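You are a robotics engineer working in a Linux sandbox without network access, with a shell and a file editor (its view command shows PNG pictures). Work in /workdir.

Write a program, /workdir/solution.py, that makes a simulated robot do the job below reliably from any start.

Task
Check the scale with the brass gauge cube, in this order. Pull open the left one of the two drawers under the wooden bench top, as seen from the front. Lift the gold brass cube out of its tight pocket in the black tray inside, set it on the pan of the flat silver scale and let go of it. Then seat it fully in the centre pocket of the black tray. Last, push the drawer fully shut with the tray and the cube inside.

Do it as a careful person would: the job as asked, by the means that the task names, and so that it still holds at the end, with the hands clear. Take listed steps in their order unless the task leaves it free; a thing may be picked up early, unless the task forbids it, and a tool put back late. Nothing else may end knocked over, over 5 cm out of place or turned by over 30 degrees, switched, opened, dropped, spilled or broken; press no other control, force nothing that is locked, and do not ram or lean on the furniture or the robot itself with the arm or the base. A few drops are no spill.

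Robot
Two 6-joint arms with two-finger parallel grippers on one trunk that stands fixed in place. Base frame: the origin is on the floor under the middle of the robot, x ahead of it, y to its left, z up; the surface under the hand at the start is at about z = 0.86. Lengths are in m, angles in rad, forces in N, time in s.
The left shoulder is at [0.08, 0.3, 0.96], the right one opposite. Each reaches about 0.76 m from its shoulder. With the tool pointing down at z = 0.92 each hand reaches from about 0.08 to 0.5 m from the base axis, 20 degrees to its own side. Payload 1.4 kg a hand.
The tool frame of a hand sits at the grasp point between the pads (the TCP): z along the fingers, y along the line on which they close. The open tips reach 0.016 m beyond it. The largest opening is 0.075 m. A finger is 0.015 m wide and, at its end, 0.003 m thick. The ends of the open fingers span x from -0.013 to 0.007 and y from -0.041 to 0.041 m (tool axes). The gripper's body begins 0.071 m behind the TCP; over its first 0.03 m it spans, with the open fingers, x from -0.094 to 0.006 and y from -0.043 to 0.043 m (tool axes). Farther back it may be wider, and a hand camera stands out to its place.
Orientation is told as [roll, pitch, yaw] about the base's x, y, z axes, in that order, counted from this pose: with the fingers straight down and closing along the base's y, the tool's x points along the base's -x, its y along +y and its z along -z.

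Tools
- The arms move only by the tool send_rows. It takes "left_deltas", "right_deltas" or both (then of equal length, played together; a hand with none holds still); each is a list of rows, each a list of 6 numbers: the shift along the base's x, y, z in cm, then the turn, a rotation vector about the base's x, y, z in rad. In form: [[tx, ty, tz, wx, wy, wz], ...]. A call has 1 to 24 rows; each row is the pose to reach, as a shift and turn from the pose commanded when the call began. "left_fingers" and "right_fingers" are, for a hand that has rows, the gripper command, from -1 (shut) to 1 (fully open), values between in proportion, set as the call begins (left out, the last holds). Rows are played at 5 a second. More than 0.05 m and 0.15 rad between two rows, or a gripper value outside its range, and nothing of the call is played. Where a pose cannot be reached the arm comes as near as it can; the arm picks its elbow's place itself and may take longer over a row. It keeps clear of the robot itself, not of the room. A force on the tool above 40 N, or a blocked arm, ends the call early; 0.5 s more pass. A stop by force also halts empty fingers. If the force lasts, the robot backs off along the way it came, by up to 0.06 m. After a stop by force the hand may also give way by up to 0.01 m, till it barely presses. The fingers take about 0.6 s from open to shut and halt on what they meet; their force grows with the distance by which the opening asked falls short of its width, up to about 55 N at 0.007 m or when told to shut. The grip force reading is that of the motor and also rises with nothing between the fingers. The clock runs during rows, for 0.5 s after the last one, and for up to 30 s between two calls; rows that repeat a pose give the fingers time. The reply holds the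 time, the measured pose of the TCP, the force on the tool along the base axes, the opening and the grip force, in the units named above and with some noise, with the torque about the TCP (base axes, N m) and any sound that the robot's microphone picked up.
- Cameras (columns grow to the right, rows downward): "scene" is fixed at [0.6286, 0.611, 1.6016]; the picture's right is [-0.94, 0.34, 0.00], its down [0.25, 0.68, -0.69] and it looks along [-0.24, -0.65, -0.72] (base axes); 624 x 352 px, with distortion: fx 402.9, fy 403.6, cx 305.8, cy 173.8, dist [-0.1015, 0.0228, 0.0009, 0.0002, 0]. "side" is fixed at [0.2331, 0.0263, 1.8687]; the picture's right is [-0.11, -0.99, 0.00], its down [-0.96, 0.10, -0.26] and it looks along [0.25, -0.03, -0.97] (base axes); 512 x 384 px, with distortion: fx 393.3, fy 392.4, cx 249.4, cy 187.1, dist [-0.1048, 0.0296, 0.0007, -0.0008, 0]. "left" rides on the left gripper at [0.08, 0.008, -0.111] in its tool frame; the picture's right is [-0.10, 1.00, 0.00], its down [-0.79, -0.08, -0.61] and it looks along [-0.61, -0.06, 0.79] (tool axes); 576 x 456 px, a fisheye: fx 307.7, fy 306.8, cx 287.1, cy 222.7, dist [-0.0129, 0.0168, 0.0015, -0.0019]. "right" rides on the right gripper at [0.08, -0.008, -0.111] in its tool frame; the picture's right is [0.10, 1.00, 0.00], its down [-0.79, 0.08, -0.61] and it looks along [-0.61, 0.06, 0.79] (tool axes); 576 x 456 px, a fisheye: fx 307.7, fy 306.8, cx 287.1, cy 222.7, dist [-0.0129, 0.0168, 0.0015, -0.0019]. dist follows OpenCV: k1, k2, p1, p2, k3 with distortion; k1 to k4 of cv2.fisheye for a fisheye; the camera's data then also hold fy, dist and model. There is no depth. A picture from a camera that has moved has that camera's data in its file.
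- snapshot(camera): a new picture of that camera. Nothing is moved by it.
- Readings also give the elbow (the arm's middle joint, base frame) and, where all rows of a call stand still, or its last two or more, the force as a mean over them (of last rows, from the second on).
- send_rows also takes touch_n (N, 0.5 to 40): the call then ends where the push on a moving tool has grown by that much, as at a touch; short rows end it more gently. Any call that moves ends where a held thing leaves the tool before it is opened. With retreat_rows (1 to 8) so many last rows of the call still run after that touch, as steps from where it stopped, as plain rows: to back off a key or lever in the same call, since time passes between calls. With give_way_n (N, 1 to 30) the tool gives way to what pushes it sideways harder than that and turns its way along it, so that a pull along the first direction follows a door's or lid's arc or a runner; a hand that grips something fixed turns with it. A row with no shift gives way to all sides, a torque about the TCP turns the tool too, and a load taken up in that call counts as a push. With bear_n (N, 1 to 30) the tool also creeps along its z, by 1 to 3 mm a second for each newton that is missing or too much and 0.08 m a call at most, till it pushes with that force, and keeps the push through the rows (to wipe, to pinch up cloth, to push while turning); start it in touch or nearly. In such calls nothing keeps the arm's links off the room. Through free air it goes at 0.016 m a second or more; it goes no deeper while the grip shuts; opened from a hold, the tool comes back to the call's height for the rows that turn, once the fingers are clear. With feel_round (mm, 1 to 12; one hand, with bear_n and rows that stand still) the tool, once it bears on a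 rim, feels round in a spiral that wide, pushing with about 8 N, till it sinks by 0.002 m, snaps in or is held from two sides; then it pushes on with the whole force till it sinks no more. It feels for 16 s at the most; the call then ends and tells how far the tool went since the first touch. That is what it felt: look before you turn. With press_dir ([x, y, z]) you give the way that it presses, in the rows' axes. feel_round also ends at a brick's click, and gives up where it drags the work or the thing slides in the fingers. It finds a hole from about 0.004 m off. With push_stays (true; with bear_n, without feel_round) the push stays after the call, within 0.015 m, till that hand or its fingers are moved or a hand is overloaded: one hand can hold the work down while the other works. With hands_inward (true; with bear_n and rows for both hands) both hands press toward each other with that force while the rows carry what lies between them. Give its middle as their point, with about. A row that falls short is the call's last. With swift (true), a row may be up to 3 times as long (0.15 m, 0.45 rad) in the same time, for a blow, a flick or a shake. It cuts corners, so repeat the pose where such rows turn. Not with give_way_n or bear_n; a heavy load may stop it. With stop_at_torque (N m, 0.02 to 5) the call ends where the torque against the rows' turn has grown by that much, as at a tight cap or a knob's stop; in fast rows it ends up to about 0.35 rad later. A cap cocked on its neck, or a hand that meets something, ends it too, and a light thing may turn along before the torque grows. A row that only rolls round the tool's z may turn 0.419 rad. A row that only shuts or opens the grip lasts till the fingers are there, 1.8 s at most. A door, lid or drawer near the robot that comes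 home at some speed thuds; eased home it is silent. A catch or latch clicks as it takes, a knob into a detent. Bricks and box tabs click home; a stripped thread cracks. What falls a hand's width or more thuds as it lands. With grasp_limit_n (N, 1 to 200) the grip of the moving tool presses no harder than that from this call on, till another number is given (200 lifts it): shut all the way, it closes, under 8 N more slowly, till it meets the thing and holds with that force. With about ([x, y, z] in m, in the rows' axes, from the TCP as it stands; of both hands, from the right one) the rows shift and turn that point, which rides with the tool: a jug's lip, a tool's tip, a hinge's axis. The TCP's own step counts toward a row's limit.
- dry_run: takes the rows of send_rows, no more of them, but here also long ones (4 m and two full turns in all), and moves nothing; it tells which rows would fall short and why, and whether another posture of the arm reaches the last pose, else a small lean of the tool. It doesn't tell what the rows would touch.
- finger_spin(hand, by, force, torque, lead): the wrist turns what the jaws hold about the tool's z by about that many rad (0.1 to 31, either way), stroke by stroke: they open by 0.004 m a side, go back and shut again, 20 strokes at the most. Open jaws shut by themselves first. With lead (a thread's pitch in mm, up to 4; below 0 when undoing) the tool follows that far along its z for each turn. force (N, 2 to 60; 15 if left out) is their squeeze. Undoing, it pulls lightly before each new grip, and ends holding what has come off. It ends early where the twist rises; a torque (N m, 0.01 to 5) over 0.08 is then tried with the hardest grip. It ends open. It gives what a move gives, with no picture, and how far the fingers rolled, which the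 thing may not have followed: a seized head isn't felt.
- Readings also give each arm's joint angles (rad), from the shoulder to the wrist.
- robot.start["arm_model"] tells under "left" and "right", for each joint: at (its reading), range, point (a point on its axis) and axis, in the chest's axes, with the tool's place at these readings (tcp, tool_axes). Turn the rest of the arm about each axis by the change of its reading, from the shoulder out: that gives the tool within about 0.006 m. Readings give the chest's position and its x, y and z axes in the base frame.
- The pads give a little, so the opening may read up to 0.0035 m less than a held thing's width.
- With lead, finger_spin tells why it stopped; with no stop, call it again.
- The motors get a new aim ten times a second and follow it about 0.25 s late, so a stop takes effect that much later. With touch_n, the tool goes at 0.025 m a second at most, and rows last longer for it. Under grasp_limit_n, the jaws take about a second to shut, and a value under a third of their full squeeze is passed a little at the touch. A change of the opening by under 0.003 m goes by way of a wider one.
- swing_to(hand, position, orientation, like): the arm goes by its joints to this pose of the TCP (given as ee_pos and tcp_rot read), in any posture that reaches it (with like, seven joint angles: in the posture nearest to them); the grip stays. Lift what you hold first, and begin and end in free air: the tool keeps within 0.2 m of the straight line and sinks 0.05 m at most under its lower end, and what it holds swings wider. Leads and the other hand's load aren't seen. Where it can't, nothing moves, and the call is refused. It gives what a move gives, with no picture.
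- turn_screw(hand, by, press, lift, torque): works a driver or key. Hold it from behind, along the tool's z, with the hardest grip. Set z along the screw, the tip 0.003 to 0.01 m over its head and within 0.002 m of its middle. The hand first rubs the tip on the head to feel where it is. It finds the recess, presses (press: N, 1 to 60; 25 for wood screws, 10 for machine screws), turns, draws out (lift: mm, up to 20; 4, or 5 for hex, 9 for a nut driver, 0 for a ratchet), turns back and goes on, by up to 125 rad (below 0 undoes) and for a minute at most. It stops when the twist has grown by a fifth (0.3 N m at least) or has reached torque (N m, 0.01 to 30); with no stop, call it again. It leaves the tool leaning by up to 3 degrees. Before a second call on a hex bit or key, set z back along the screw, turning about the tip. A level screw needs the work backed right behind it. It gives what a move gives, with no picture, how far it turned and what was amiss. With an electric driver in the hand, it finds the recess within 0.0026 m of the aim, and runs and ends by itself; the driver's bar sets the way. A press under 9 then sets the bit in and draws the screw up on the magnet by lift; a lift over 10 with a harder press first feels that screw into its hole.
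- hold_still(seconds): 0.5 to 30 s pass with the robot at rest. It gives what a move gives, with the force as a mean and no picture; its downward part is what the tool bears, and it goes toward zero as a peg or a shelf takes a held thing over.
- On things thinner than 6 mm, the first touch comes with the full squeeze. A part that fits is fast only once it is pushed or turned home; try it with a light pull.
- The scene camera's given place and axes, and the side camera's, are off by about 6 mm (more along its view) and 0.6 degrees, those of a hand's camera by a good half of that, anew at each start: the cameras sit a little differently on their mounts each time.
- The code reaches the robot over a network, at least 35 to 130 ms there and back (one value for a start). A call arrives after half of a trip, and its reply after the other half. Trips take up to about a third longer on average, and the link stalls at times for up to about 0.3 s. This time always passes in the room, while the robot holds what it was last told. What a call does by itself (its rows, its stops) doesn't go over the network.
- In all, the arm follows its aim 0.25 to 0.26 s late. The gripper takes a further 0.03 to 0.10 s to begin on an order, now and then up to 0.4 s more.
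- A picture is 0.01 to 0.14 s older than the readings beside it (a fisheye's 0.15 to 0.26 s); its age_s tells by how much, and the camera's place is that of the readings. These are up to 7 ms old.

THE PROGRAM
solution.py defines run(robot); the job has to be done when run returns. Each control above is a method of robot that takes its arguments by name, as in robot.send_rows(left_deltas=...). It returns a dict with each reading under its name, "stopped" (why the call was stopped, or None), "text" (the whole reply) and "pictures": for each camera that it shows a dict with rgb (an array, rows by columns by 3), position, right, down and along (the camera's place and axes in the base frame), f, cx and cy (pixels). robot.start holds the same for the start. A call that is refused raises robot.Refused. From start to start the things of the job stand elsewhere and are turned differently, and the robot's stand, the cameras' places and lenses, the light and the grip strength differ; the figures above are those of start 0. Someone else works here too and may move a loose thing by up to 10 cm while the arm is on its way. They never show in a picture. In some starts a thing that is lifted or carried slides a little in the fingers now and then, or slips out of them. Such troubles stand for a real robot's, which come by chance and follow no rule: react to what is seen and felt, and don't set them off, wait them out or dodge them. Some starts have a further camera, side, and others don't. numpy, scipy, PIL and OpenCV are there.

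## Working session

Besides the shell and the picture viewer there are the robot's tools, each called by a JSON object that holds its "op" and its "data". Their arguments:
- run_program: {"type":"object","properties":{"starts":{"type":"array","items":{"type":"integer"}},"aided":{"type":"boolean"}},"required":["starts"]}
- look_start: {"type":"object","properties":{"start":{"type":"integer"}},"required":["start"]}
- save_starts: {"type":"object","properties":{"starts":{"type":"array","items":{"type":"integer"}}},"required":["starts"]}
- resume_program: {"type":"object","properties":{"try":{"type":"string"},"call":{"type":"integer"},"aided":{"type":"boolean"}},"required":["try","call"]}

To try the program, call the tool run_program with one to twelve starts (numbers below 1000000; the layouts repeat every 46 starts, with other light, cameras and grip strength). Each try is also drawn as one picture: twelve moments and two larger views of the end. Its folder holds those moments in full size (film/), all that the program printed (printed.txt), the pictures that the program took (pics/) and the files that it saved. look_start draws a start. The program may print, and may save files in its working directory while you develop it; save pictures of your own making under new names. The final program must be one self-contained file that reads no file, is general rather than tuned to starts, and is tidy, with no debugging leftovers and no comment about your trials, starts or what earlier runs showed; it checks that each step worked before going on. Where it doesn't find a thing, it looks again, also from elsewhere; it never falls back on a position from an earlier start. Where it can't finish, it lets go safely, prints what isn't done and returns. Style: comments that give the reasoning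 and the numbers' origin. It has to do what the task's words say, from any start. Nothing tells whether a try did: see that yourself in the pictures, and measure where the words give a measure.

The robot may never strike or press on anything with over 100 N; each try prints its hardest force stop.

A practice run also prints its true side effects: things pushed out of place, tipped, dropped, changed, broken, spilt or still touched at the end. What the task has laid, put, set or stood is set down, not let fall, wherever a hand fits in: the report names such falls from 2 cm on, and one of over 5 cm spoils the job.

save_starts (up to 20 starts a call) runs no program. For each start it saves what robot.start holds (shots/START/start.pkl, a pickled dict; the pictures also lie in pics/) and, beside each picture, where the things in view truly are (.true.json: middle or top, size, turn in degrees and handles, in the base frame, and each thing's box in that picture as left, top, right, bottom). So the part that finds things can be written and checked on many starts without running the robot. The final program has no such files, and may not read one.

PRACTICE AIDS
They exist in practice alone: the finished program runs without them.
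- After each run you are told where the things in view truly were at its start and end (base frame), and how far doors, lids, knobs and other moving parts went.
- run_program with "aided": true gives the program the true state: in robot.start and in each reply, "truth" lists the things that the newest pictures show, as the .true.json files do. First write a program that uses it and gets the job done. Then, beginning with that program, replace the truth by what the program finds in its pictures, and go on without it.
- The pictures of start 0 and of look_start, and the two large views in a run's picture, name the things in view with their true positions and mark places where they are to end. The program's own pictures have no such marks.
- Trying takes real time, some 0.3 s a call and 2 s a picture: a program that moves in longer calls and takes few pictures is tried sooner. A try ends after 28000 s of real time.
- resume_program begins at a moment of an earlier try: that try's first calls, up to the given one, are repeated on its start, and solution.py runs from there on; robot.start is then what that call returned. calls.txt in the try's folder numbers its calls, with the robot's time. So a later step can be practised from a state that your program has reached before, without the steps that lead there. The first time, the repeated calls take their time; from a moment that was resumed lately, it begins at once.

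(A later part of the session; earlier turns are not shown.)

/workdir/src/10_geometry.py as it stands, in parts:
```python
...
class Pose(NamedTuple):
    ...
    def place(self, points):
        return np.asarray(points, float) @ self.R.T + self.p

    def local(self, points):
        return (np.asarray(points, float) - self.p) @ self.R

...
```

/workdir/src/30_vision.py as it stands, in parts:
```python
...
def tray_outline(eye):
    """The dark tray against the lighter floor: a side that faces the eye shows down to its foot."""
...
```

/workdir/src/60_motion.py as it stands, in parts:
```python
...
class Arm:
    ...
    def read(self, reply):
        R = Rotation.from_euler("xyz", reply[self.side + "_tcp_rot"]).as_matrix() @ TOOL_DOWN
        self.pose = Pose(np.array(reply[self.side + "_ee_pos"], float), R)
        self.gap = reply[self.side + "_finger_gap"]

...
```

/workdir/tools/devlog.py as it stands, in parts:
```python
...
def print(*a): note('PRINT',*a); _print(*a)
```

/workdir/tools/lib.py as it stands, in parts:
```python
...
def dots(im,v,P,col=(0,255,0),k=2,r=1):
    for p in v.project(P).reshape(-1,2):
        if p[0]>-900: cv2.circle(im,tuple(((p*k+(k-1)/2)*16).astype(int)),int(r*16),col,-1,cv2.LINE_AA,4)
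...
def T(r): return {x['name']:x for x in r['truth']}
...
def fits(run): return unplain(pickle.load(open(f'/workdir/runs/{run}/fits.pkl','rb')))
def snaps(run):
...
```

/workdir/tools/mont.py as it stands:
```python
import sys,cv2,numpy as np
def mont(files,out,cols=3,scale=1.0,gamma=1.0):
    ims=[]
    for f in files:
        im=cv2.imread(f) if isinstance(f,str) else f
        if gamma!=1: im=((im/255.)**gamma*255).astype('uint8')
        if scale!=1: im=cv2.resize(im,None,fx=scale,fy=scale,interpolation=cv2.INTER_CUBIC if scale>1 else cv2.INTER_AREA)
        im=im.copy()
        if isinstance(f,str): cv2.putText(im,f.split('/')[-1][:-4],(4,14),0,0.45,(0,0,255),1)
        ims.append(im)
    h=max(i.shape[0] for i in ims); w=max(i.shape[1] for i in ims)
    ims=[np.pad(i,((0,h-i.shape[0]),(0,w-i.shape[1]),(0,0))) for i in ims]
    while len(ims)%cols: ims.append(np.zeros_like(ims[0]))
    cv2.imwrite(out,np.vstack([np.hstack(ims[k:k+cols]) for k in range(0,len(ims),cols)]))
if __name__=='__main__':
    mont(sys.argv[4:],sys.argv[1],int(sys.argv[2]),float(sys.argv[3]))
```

View /tmp/m.png

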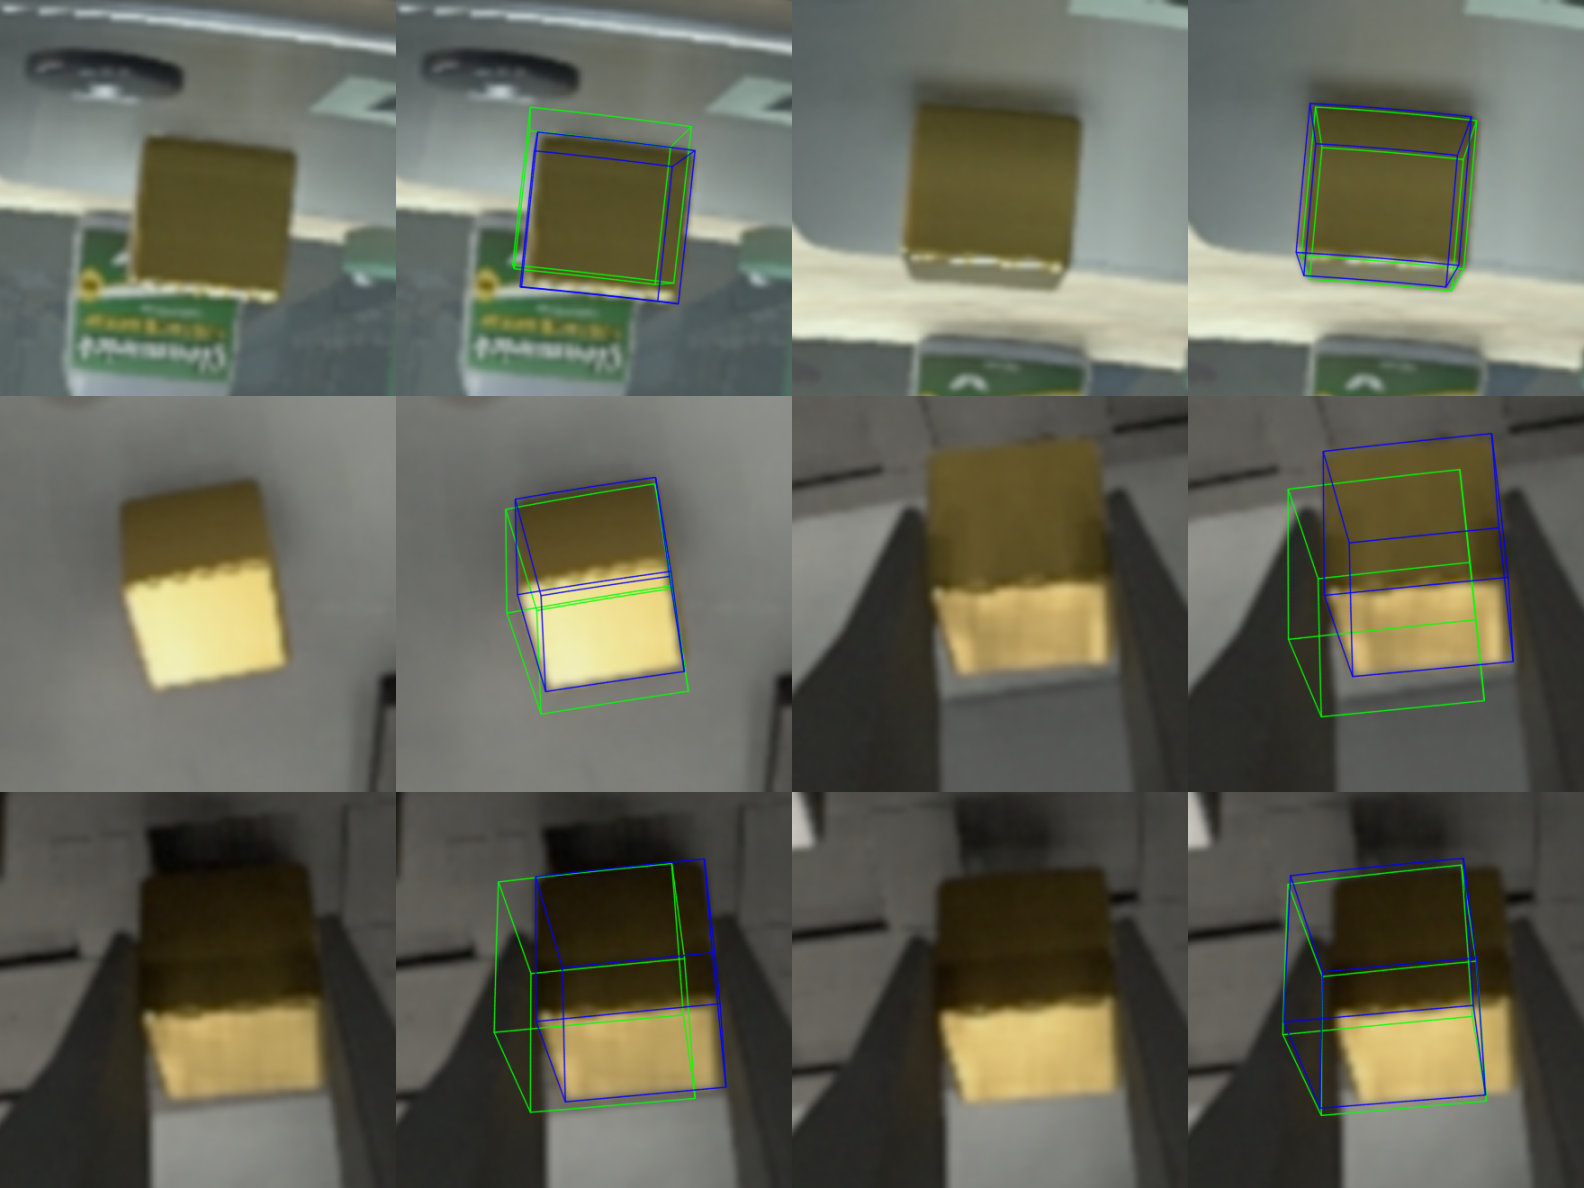

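```bash
cd /workdir && cat > /tmp/b.py <<'E'
exec(open('/workdir/tools/lib.py').read())
S=snaps('012_start11')
for n in (37,136,157,159,174,179,186,202,222,234):
    tr=T(S[n][2]); print(n,[(k[-10:],v.get('centre',v.get('top')),v.get('yaw',v.get('now'))) for k,v in tr.items() if 'sample' in k or 'brass' in k or 'steel' in k or 'drawer' in k])
E
python3 /tmp/b.py
```

```text
37 [('nch drawer', [0.449, 0.184, 0.737], 0.3701), ('brass cube', [0.494, -0.008, 0.727], -90.0), ('tre pocket', [0.536, 0.034, 0.715], -90.0), ('steel cube', [0.494, 0.076, 0.727], -90.0), ('ample tray', [0.536, 0.034, 0.712], -90.0)]
136 [('nch drawer', [0.449, 0.184, 0.737], 0.37), ('brass cube', [0.434, 0.141, 0.719], -84.0), ('tre pocket', [0.536, 0.036, 0.715], -90.0), ('steel cube', [0.494, 0.078, 0.727], -90.0), ('ample tray', [0.536, 0.036, 0.712], -90.0)]
157 [('nch drawer', [0.449, 0.184, 0.737], 0.37), ('brass cube', [0.434, 0.141, 0.719], -84.0), ('tre pocket', [0.536, 0.036, 0.715], -90.0), ('steel cube', [0.494, 0.078, 0.727], -90.0), ('ample tray', [0.536, 0.036, 0.712], -90.0)]
159 [('nch drawer', [0.449, 0.184, 0.737], 0.37), ('brass cube', [0.434, 0.141, 0.719], -84.0), ('tre pocket', [0.536, 0.036, 0.715], -90.0), ('steel cube', [0.494, 0.078, 0.727], -90.0), ('ample tray', [0.536, 0.036, 0.712], -90.0)]
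174 [('nch drawer', [0.449, 0.184, 0.737], 0.37), ('brass cube', [0.543, 0.047, 0.8], -93.0), ('tre pocket', [0.536, 0.036, 0.715], -90.0), ('steel cube', [0.494, 0.078, 0.727], -90.0), ('ample tray', [0.536, 0.036, 0.712], -90.0)]
179 [('nch drawer', [0.449, 0.184, 0.737], 0.37), ('brass cube', [0.531, 0.017, 0.757], -90.0), ('tre pocket', [0.536, 0.036, 0.715], -90.0), ('ample tray', [0.536, 0.036, 0.712], -90.0), ('steel cube', [0.494, 0.078, 0.727], -90.0)]
186 [('nch drawer', [0.449, 0.184, 0.737], 0.37), ('brass cube', [0.532, 0.029, 0.731], -89.0), ('tre pocket', [0.536, 0.036, 0.715], -90.0), ('ample tray', [0.536, 0.036, 0.712], -90.0), ('steel cube', [0.494, 0.078, 0.727], -90.0)]
202 [('nch drawer', [0.45, 0.184, 0.737], 0.37), ('brass cube', [0.531, 0.031, 0.731], -88.0), ('tre pocket', [0.536, 0.035, 0.715], -90.0), ('ample tray', [0.536, 0.035, 0.712], -90.0), ('steel cube', [0.494, 0.078, 0.727], -90.0)]
222 [('nch drawer', [0.45, 0.184, 0.737], 0.3699), ('brass cube', [0.53, 0.032, 0.74], -88.0), ('tre pocket', [0.536, 0.035, 0.715], -90.0), ('ample tray', [0.536, 0.035, 0.712], -90.0), ('steel cube', [0.495, 0.078, 0.727], -90.0)]
234 [('nch drawer', [0.45, 0.184, 0.737], 0.3699), ('brass cube', [0.538, 0.031, 0.731], -88.0), ('tre pocket', [0.536, 0.035, 0.715], -90.0), ('ample tray', [0.536, 0.035, 0.712], -90.0), ('steel cube', [0.495, 0.078, 0.727], -90.0)]
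```

```bash
cd /workdir && cat > /tmp/b.py <<'E'
exec(open('/workdir/tools/lib.py').read())
ims=[]
for R,n in (('012_start11',174),('012_start11',186),('012_start2',116),('012_start5',24)):
    S=snaps(R); v=S[n][1](); k=2
    L=v.light; im=np.clip((L-3.0)/2.0,0,1); im=cv2.cvtColor((cv2.resize(im,None,fx=k,fy=k,interpolation=cv2.INTER_CUBIC).clip(0,1)*255).astype('uint8'),cv2.COLOR_GRAY2BGR)
    for m,name,a,r in fits(R):
        if m==n and name=='find_tray':
            dots(im,v,a[0].place(tray_outline(a[0].local(v.eye))[:,:3]),(0,0,255))
            if r: dots(im,v,r.place(tray_outline(r.local(v.eye))[:,:3]))
    ims.append(im[:540,160:1000])
mont(ims,'/tmp/m.png',2,1)
E
python3 /tmp/b.py
```

```text
(no output)
```

View /tmp/m.png

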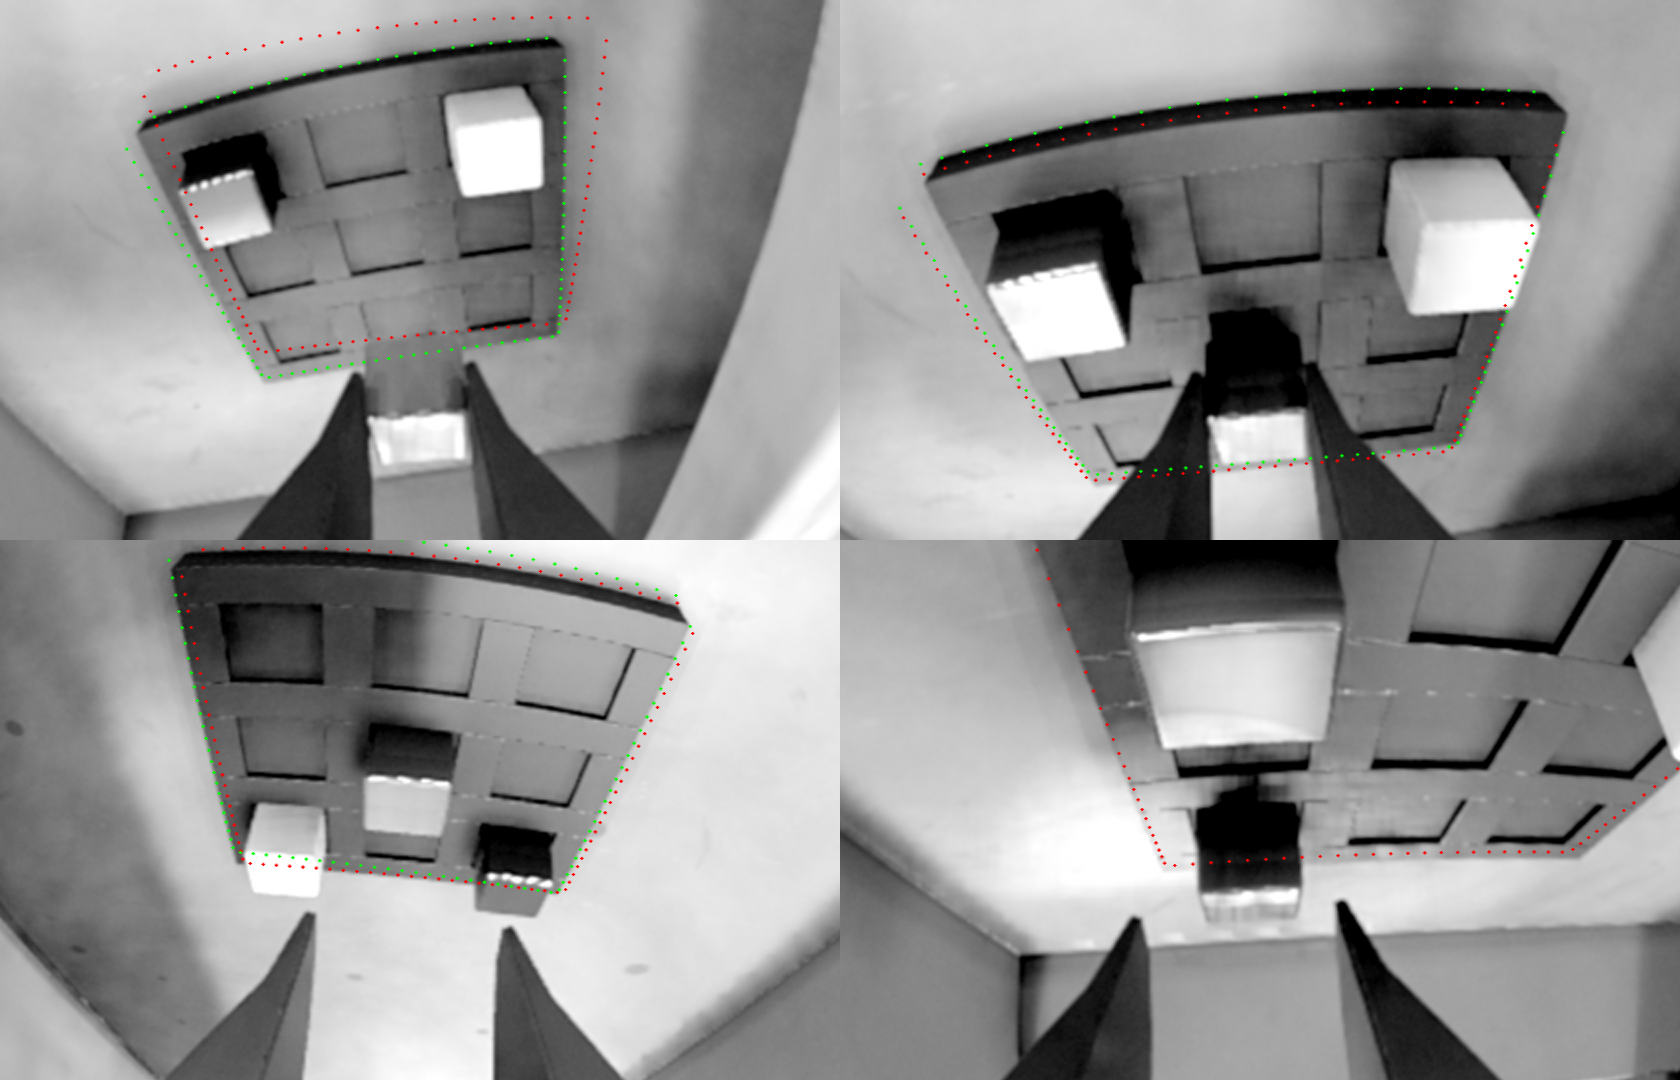

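```bash
cd /workdir; wc -l src/*.py tools/*.py; cat build.sh; cat src/10_geometry.py src/20_world.py src/30_vision.py
```

```text
    84 src/10_geometry.py
    26 src/20_world.py
   252 src/30_vision.py
    87 src/35_finding.py
    78 src/40_arm.py
    89 src/50_room.py
   215 src/60_motion.py
   106 src/70_plan.py
    91 src/72_transfer.py
   364 src/80_job.py
    79 src/core0.py
    61 src/exp1.py
    33 src/exp2.py
    20 src/exp3.py
    18 tools/cam.py
    18 tools/cubeset.py
    65 tools/devlog.py
    39 tools/explib.py
    32 tools/kin.py
     6 tools/lay.py
    53 tools/lib.py
    16 tools/mont.py
    10 tools/sh.py
    29 tools/t_plan.py
    28 tools/t_reg.py
    18 tools/t_scale.py
     7 tools/truth.py
    18 tools/wire.py
  1942 total
cd /workdir; cat src/[0-9][0-9]_*.py tools/devlog.py src/${1:-exp3}.py > solution.py; python3 -c "import solution"
import copy
import itertools
import time
from typing import NamedTuple

import cv2
import numpy as np
from scipy.spatial.transform import Rotation

# ---------------------------------------------------------------------------
# Poses
# ---------------------------------------------------------------------------

DEG = np.pi / 180
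FORWARD, LEFTWARD, UP = np.eye(3)
TOOL_DOWN = np.diag([-1.0, 1.0, -1.0])  # the tool's axes at roll = pitch = yaw = 0


def about(axis, angle):
    """Rotation matrices about axis 0, 1 or 2, for one angle or an array of them."""
    angle = np.asarray(angle, float)
    i, j = (axis + 1) % 3, (axis + 2) % 3
    R = np.zeros(angle.shape + (3, 3))
    R[..., axis, axis] = 1
    R[..., i, i] = R[..., j, j] = np.cos(angle)
    R[..., j, i] = np.sin(angle)
    R[..., i, j] = -np.sin(angle)
    return R


def turn(vector):
    return Rotation.from_rotvec(np.array(vector, float)).as_matrix()


def turn_vector(R):
    return Rotation.from_matrix(R).as_rotvec()


def unit(vectors):
    return vectors / np.maximum(np.linalg.norm(vectors, axis=-1, keepdims=True), 1e-12)


def wrapped(angle, period=2 * np.pi):
    return (angle + period / 2) % period - period / 2


class Pose(NamedTuple):
    """A frame: its origin p, and its axes as the columns of R."""
    p: np.ndarray
    R: np.ndarray

    def place(self, points):
        return np.asarray(points, float) @ self.R.T + self.p

    def local(self, points):
        return (np.asarray(points, float) - self.p) @ self.R

    def __matmul__(self, other):
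        return Pose(self.place(other.p), self.R @ other.R)

    def inverse(self):
        return Pose(-self.p @ self.R, self.R.T)

    def shifted(self, by):
        return Pose(self.p + by, self.R)

    @property
    def yaw(self):
        return np.arctan2(self.R[1, 0] - self.R[0, 1], self.R[0, 0] + self.R[1, 1])


def upright(p, yaw=0.0):
    return Pose(np.array(p, float), about(2, yaw))


def pointing(yaw, tilt):
    """Tool axes with the fingers tilted from straight down toward the heading yaw.
    The jaws close level, and the hand's camera hangs on the side opposite the heading."""
    return about(2, yaw) @ about(1, -np.asarray(tilt)) @ TOOL_DOWN


def corners(low, high):
    return np.array(list(itertools.product(*zip(low, high))), float)


# ---------------------------------------------------------------------------
# Sizes of the things (m).  Where they stand is always found in the pictures.
# ---------------------------------------------------------------------------

# The bench's frame lies on the floor under the middle of the shut left handle:
# x runs into the bench, y to the left as seen from the front.
BENCH_TOP, SLAB_BOTTOM = 0.86, 0.825
BENCH_EDGE = -0.016                     # the top overhangs the handle by this much
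BENCH_LEFT_END = 0.446
HANDLE_HEIGHT = 0.758
PANEL_FRONT, PANEL_BACK = 0.037, 0.055  # the two faces of the drawer's front panel
PANEL_BOTTOM, PANEL_TOP = 0.70, 0.815
DRAWER_HALF_WIDTH = 0.33                # to the inner faces of its side walls
DRAWER_FLOOR, WALL_TOP = 0.707, 0.795
DRAWER_TRAVEL = 0.445

CUBE, CUBE_ROUNDING = 0.025, 0.001
# The tray's frame lies in the middle of its top face; it has 3 x 3 pockets.
TRAY_SIDE, TRAY_THICKNESS = 0.136, 0.011
POCKET_PITCH, POCKET_SIDE, POCKET_DEPTH = 0.042, 0.028, 0.003
TRAY_TOP = DRAWER_FLOOR + TRAY_THICKNESS
# The scale's frame lies in the middle of its top face, with x away from the display.
SCALE_SIZE, SCALE_TOP, SCALE_PLATE = (0.22, 0.17), 0.878, 0.004
PAN_MIDDLE, PAN_SIZE = np.array([0.018, 0.0, 0.0]), np.array([0.146, 0.14])


# ---------------------------------------------------------------------------
# Pictures
# ---------------------------------------------------------------------------

# The corners of one finger in the tool's frame, with y counted from its pad.
FINGER = np.array([[0.007, 0, 0.016], [-0.013, 0, 0.016], [0.007, 0.003, 0.016],
                   [-0.013, 0.003, 0.016], [0.007, 0.022, -0.045], [-0.032, 0, -0.014],
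                   [0.007, 0, -0.058], [0.007, 0.022, -0.058], [-0.09, 0, -0.038],
                   [-0.09, 0.022, -0.038]])


class View:
    """One picture, with its camera's place as the robot reckons it."""

    def __init__(self, picture, tool=None, gap=None):
        self.eye = np.array(picture["position"], float)
        self.axes = np.array([picture[name] for name in ("right", "down", "along")], float)
        self.focal = np.array([picture["f"], picture.get("fy", picture["f"])])
        self.middle = np.array([picture["cx"], picture["cy"]])
        self.dist = np.r_[picture.get("dist", []), np.zeros(5)][:5]
        self.fisheye = picture.get("model") == "fisheye"
        self.rgb = cv2.GaussianBlur(picture["rgb"].astype(np.float32), (0, 0), 0.6)
        red, green, blue = np.moveaxis(self.rgb, -1, 0)
        grey = (red + green + blue) / 3
        # Shadows scale a picture, so edges are weighed by ratios: the log of the
        # brightness, and the share of red over blue (high for wood, highest for brass).
        self.light = np.log(grey + 8)
        self.warmth = (red - blue) / (red + blue + 16)
        self.free = np.pad(np.ones((grey.shape[0] - 6, grey.shape[1] - 6), np.float32), 3)
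        if self.fisheye:  # the lens leaves the picture's corners black
            rows, columns = np.indices(grey.shape)
            self.free[np.hypot(columns - self.middle[0], rows - self.middle[1]) > 315] = 0
        self.whole = self.free.copy()
        if tool is not None:
            for side in (1, -1):
                self.hide(tool.place((FINGER + [0, gap / 2, 0]) * [1, side, 1]))
            self.hide(tool.place(corners((-0.094, -0.06, -0.11), (0.007, 0.06, -0.055))))

    def project(self, points):
        x, y, z = np.moveaxis((np.asarray(points, float) - self.eye) @ self.axes.T, -1, 0)
        k = self.dist
        if self.fisheye:
            radius = np.maximum(np.hypot(x, y), 1e-9)
            angle = np.arctan2(radius, z)
            s = angle * (1 + np.polyval([k[3], k[2], k[1], k[0], 0], angle ** 2)) / radius
            flat, ahead = np.stack([x * s, y * s], -1), angle < 1.7
        else:
            x, y = x / np.maximum(z, 1e-3), y / np.maximum(z, 1e-3)
            r2 = x * x + y * y
            s = 1 + np.polyval([k[4], k[1], k[0], 0], r2)
            flat = np.stack([x * s + 2 * k[2] * x * y + k[3] * (r2 + 2 * x * x),
                             y * s + 2 * k[3] * x * y + k[2] * (r2 + 2 * y * y)], -1)
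            ahead = (z > 0.01) & (r2 < 2.5)
        return np.where(ahead[..., None], flat * self.focal + self.middle, -1000.0)

    def ray(self, pixel):
        K = np.array([[self.focal[0], 0, self.middle[0]], [0, self.focal[1], self.middle[1]],
                      [0, 0, 1]])
        pixel = np.array(pixel, float).reshape(1, 1, 2)
        flat = (cv2.fisheye.undistortPoints(pixel, K, self.dist[:4]) if self.fisheye
                else cv2.undistortPoints(pixel, K, self.dist))
        return unit(np.r_[flat.ravel(), 1] @ self.axes)

    def hide(self, solid, rim=6):
        """Mark what lies behind a convex solid as unusable; the rim (px) allows for
        the camera's seat on its mount."""
        mix = np.linspace(0, 1, 6)[:, None, None, None]  # a fisheye bends the edges
        pixels = self.project(mix * solid + (1 - mix) * solid[:, None]).reshape(-1, 2)
        hull = cv2.convexHull(pixels[pixels[:, 0] > -1000].round().astype(np.int32))
        cv2.fillConvexPoly(self.free, hull, 0)
        cv2.polylines(self.free, [hull], True, 0, 2 * rim + 1)


def sample(image, pixels):
    """The image's values at an array of (column, row) pairs; zero outside it."""
    grid = np.asarray(pixels, np.float32).reshape(len(pixels), -1, 2)
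    values = cv2.remap(image, grid, None, cv2.INTER_LINEAR)
    return values.reshape(pixels.shape[:-1] + image.shape[2:])


def find_rectangle(view, image, step, size, guess, span, yaws, cell=0.002):
    """Search the level plane through guess for a rectangle that is lower in image than its
    surroundings, by about step.  Gives its pose and the share of its outline that shows."""
    half = np.round(np.array(size) / 2 / cell).astype(int)
    strip, count = 4, int(span / cell)
    x, y = [np.arange(-n, n + 1) * cell for n in half + count + strip]
    grid = np.stack(np.broadcast_arrays(x[:, None], y, 0.0), -1)
    best = (guess, 0.0)
    for yaw in yaws:
        frame = upright(guess.p, guess.yaw + yaw)
        pixels = view.project(frame.place(grid))
        values, free = sample(image, pixels), sample(view.free, pixels)
        score = 0
        for axis, side in itertools.product((0, 1), (1, -1)):
            out, back = (np.roll(values, -s * side * strip // 2, axis) for s in (1, -1))
            rise = np.clip((out - back) / step, -0.5, 1)
            rise *= np.roll(free, strip // 2, axis) * np.roll(free, -strip // 2, axis)
            length = 2 * half[1 - axis] + 1
            along = cv2.blur(rise, (length, 3) if axis == 0 else (3, length))
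            score = score + np.roll(along, -side * half[axis], axis) / 4
        inner = tuple(slice(n + strip, -n - strip) for n in half)
        at = np.unravel_index(np.argmax(score[inner]), score[inner].shape)
        if score[inner][at] > best[1]:
            best = (Pose(frame.place(grid[inner][at]), frame.R), float(score[inner][at]))
    return best


def edge(start, end, rising, step, count):
    """Rows of (point, direction, the way in which the image rises across it, usual rise)."""
    start, end = np.array(start, float), np.array(end, float)
    points = start + (np.arange(count)[:, None] + 0.5) / count * (end - start)
    return np.c_[points, np.tile(np.r_[unit(end - start), rising, step], (count, 1))]


def fit_edges(view, image, edges_from, guess, shift, lean, reaches, usable=None):
    """Move a model from guess until its edges lie on the picture's (robust Gauss-Newton).
    shift and lean say how far off the guess may be, per axis of the model; reaches (px)
    how far each round searches across the edges.  Gives the pose and the share of the
    edge points in view that found their edge."""
    spread = np.r_[np.broadcast_to(shift, 3), np.broadcast_to(lean, 3)]
    change, support = np.zeros(6), 0.0
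    for reach in reaches:
        pose = guess @ Pose(change[:3], turn(change[3:]))
        edges = edges_from(pose.local(view.eye))
        points, usual = edges[:, :3], edges[:, 9]
        pixels = view.project(pose.place(points))
        along, rising = (view.project(pose.place(points + 1e-4 * edges[:, k:k + 3])) - pixels
                         for k in (3, 6))
        along = unit(along)
        across = unit(rising - along * np.sum(rising * along, -1, keepdims=True))
        offsets = np.arange(-reach - 1, reach + 1.01, 0.5)
        line = pixels[:, None] + offsets[:, None] * across[:, None]
        profile = np.mean([sample(image, line + k * along[:, None]) for k in range(-2, 3)], 0)
        free = sample(view.free if usable is None else usable, line) > 0.99
        rise = (profile[:, 4:] - profile[:, :-4]) * free[:, 4:] * free[:, :-4]
        rise /= usual[:, None]
        offsets, seen = offsets[2:-2], free[:, len(offsets) // 2]
        if seen.sum() < 10:
            return guess, 0.0
        # Of several edges take a near one; the square root keeps a harsh one from winning.
        merit = np.sqrt(np.maximum(rise, 0)) * (1 - 0.3 * (offsets / reach) ** 2)
        peak = (rise[:, 1:-1] >= rise[:, :-2]) & (rise[:, 1:-1] >= rise[:, 2:])
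        at = 1 + np.argmax(merit[:, 1:-1] * peak, 1)
        rows = np.arange(len(at))
        before, top, after = (rise[rows, at + k] for k in (-1, 0, 1))
        found = offsets[at] + 0.25 * np.clip((after - before) / np.maximum(
            2 * top - before - after, 1e-6), -1, 1)
        trust = np.clip(top, 0, 1) * seen * peak[rows, at - 1]
        slopes = np.stack([np.sum((view.project(
            (guess @ Pose(c[:3], turn(c[3:]))).place(points)) - pixels) * across, -1) / 1e-4
            for c in change + 1e-4 * np.eye(6)], -1)
        move = np.zeros(6)
        for width in np.geomspace(reach, max(reach / 5, 0.6), 6):
            # Neighbouring points share their errors, so each counts as good to 2 widths.
            weights = trust / (1 + ((found - slopes @ move) / width) ** 2) ** 2 / (2 * width) ** 2
            move = np.linalg.solve((slopes.T * weights) @ slopes + np.diag(spread ** -2.0),
                                   (slopes.T * weights) @ found - change / spread ** 2)
        change += move
        support = np.mean(((abs(found - slopes @ move) < 1) & (trust > 0.35))[seen])
    return guess @ Pose(change[:3], turn(change[3:])), float(support)


def slide_edges(view, image, edges, guess, shifts, yaws=(0.0,), width=0.002):
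    """Try a model at each shift and yaw from guess.  Gives the pose at which its edges show
    best, and how well, from 0 to 1; edges mostly out of view count for less."""
    best = (guess, 0.0)
    for yaw in yaws:
        frame = guess @ upright((0, 0, 0), yaw)
        points = edges[:, :3] + np.asarray(shifts)[:, None]
        high, low = (view.project(frame.place(points + sign * width * edges[:, 6:9]))
                     for sign in (1, -1))
        seen = sample(view.free, high) * sample(view.free, low)
        rise = np.tanh((sample(image, high) - sample(image, low)) / edges[:, 9])
        scores = np.sum(rise * seen, 1) / np.maximum(seen.sum(1), len(edges) / 3)
        if scores.max() > best[1]:
            best = (frame @ upright(shifts[np.argmax(scores)]), float(scores.max()))
    return best


SIDES = [(np.array([x, y, 0.0]), np.array([-y, x, 0.0]))
         for x, y in ((1, 0), (0, 1), (-1, 0), (0, -1))]  # (outward, along) of a square


def tray_outline(eye):
    """The dark tray against the lighter floor: a side that faces the eye shows down to its foot."""
    edges, half = [], TRAY_SIDE / 2
    for out, along in SIDES:
        middle = out * half - UP * TRAY_THICKNESS * (eye @ out > half)
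        edges.append(edge(middle - along * half, middle + along * half, out, 0.15, 24))
    return np.vstack(edges)


def scale_outline(eye):
    """The grey plate against the wood, without its rounded corners."""
    edges, half = [], np.r_[np.array(SCALE_SIZE) / 2, 0]
    for out, along in SIDES:
        middle = out * half - UP * SCALE_PLATE * (eye @ out > abs(out @ half))
        reach = along * (abs(along @ half) - 0.02)
        edges.append(edge(middle - reach, middle + reach, out, 0.05, 24))
    return np.vstack(edges)


def gold_patches(view):
    """Middles and areas (px) of the patches that have the colour of brass: both red and
    green far above blue.  On this measure wood stays under 0.22 and brass is over 0.35."""
    red, green, blue = np.moveaxis(view.rgb, -1, 0)
    gold = (np.minimum(red, 1.1 * green) - blue) / (red + blue + 16) * (red > 0.97 * green)
    count, labels, stats, _ = cv2.connectedComponentsWithStats((gold > 0.27).astype(np.uint8))
    patches = []
    for label in np.flatnonzero(stats[1:, cv2.CC_STAT_AREA] >= 12) + 1:
        # A glint bleaches part of a face, so take the patch's convex hull.
        hull = cv2.convexHull(cv2.findNonZero((labels == label).astype(np.uint8)))
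        moments = cv2.moments(hull)
        if moments["m00"] > 0:
            patches.append((np.array([moments["m10"], moments["m01"]]) / moments["m00"],
                            moments["m00"] + cv2.arcLength(hull, True) / 2))
    return patches


def fit_cube(view, guess, shift, lean, reaches=(10, 6, 4, 3, 2, 2)):
    """Fit the cube's outline, and the creases between its faces, to the picture."""
    red, green, blue = np.moveaxis(view.rgb, -1, 0)
    radius = np.linalg.norm(view.project(guess.p + CUBE * view.axes[0]) - view.project(guess.p))
    angles = np.linspace(0, 2 * np.pi, 60)
    ring = view.project(guess.p) + 1.1 * radius * np.c_[np.cos(angles), np.sin(angles)]
    # Linear in the colours, so that blur does not shift its edges, and zero on the
    # background.  A face that mirrors a lamp turns white, and counts by its brightness.
    gold = np.maximum(red - blue - np.median(sample(view.warmth, ring)) * (red + blue),
                      0.6 * (green - 1.6 * np.percentile(sample(green, ring), 80)))
    normals = np.vstack([np.eye(3), -np.eye(3)])
    shade = sample(green, view.project(guess.place(normals * CUBE / 2)))

    def cube_edges(eye):
        facing = np.sum(unit(eye - normals * CUBE / 2) * normals, 1)
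        edges = []
        for a, b in itertools.permutations(range(6), 2):
            along, out = np.cross(normals[a], normals[b]), normals[a] + normals[b]
            if facing[a] < 0 or not along.any():
                continue
            axis, half = out * (CUBE / 2 - CUBE_ROUNDING), along * CUBE * 0.42
            if facing[b] < 0:
                sideways = unit(np.cross(eye - axis, along))
                middle = axis + CUBE_ROUNDING * sideways * np.sign(sideways @ out)
                edges.append(edge(middle - half, middle + half, -out, 12, 8))
            elif shade[a] > shade[b] + 15 and min(facing[a], facing[b]) > 0.25:
                middle = axis + CUBE_ROUNDING * unit(out)
                edges.append(edge(middle - half, middle + half, normals[a] - normals[b], 30, 6))
        return np.vstack(edges)

    return fit_edges(view, gold, cube_edges, guess, shift, lean, reaches, view.whole)
```

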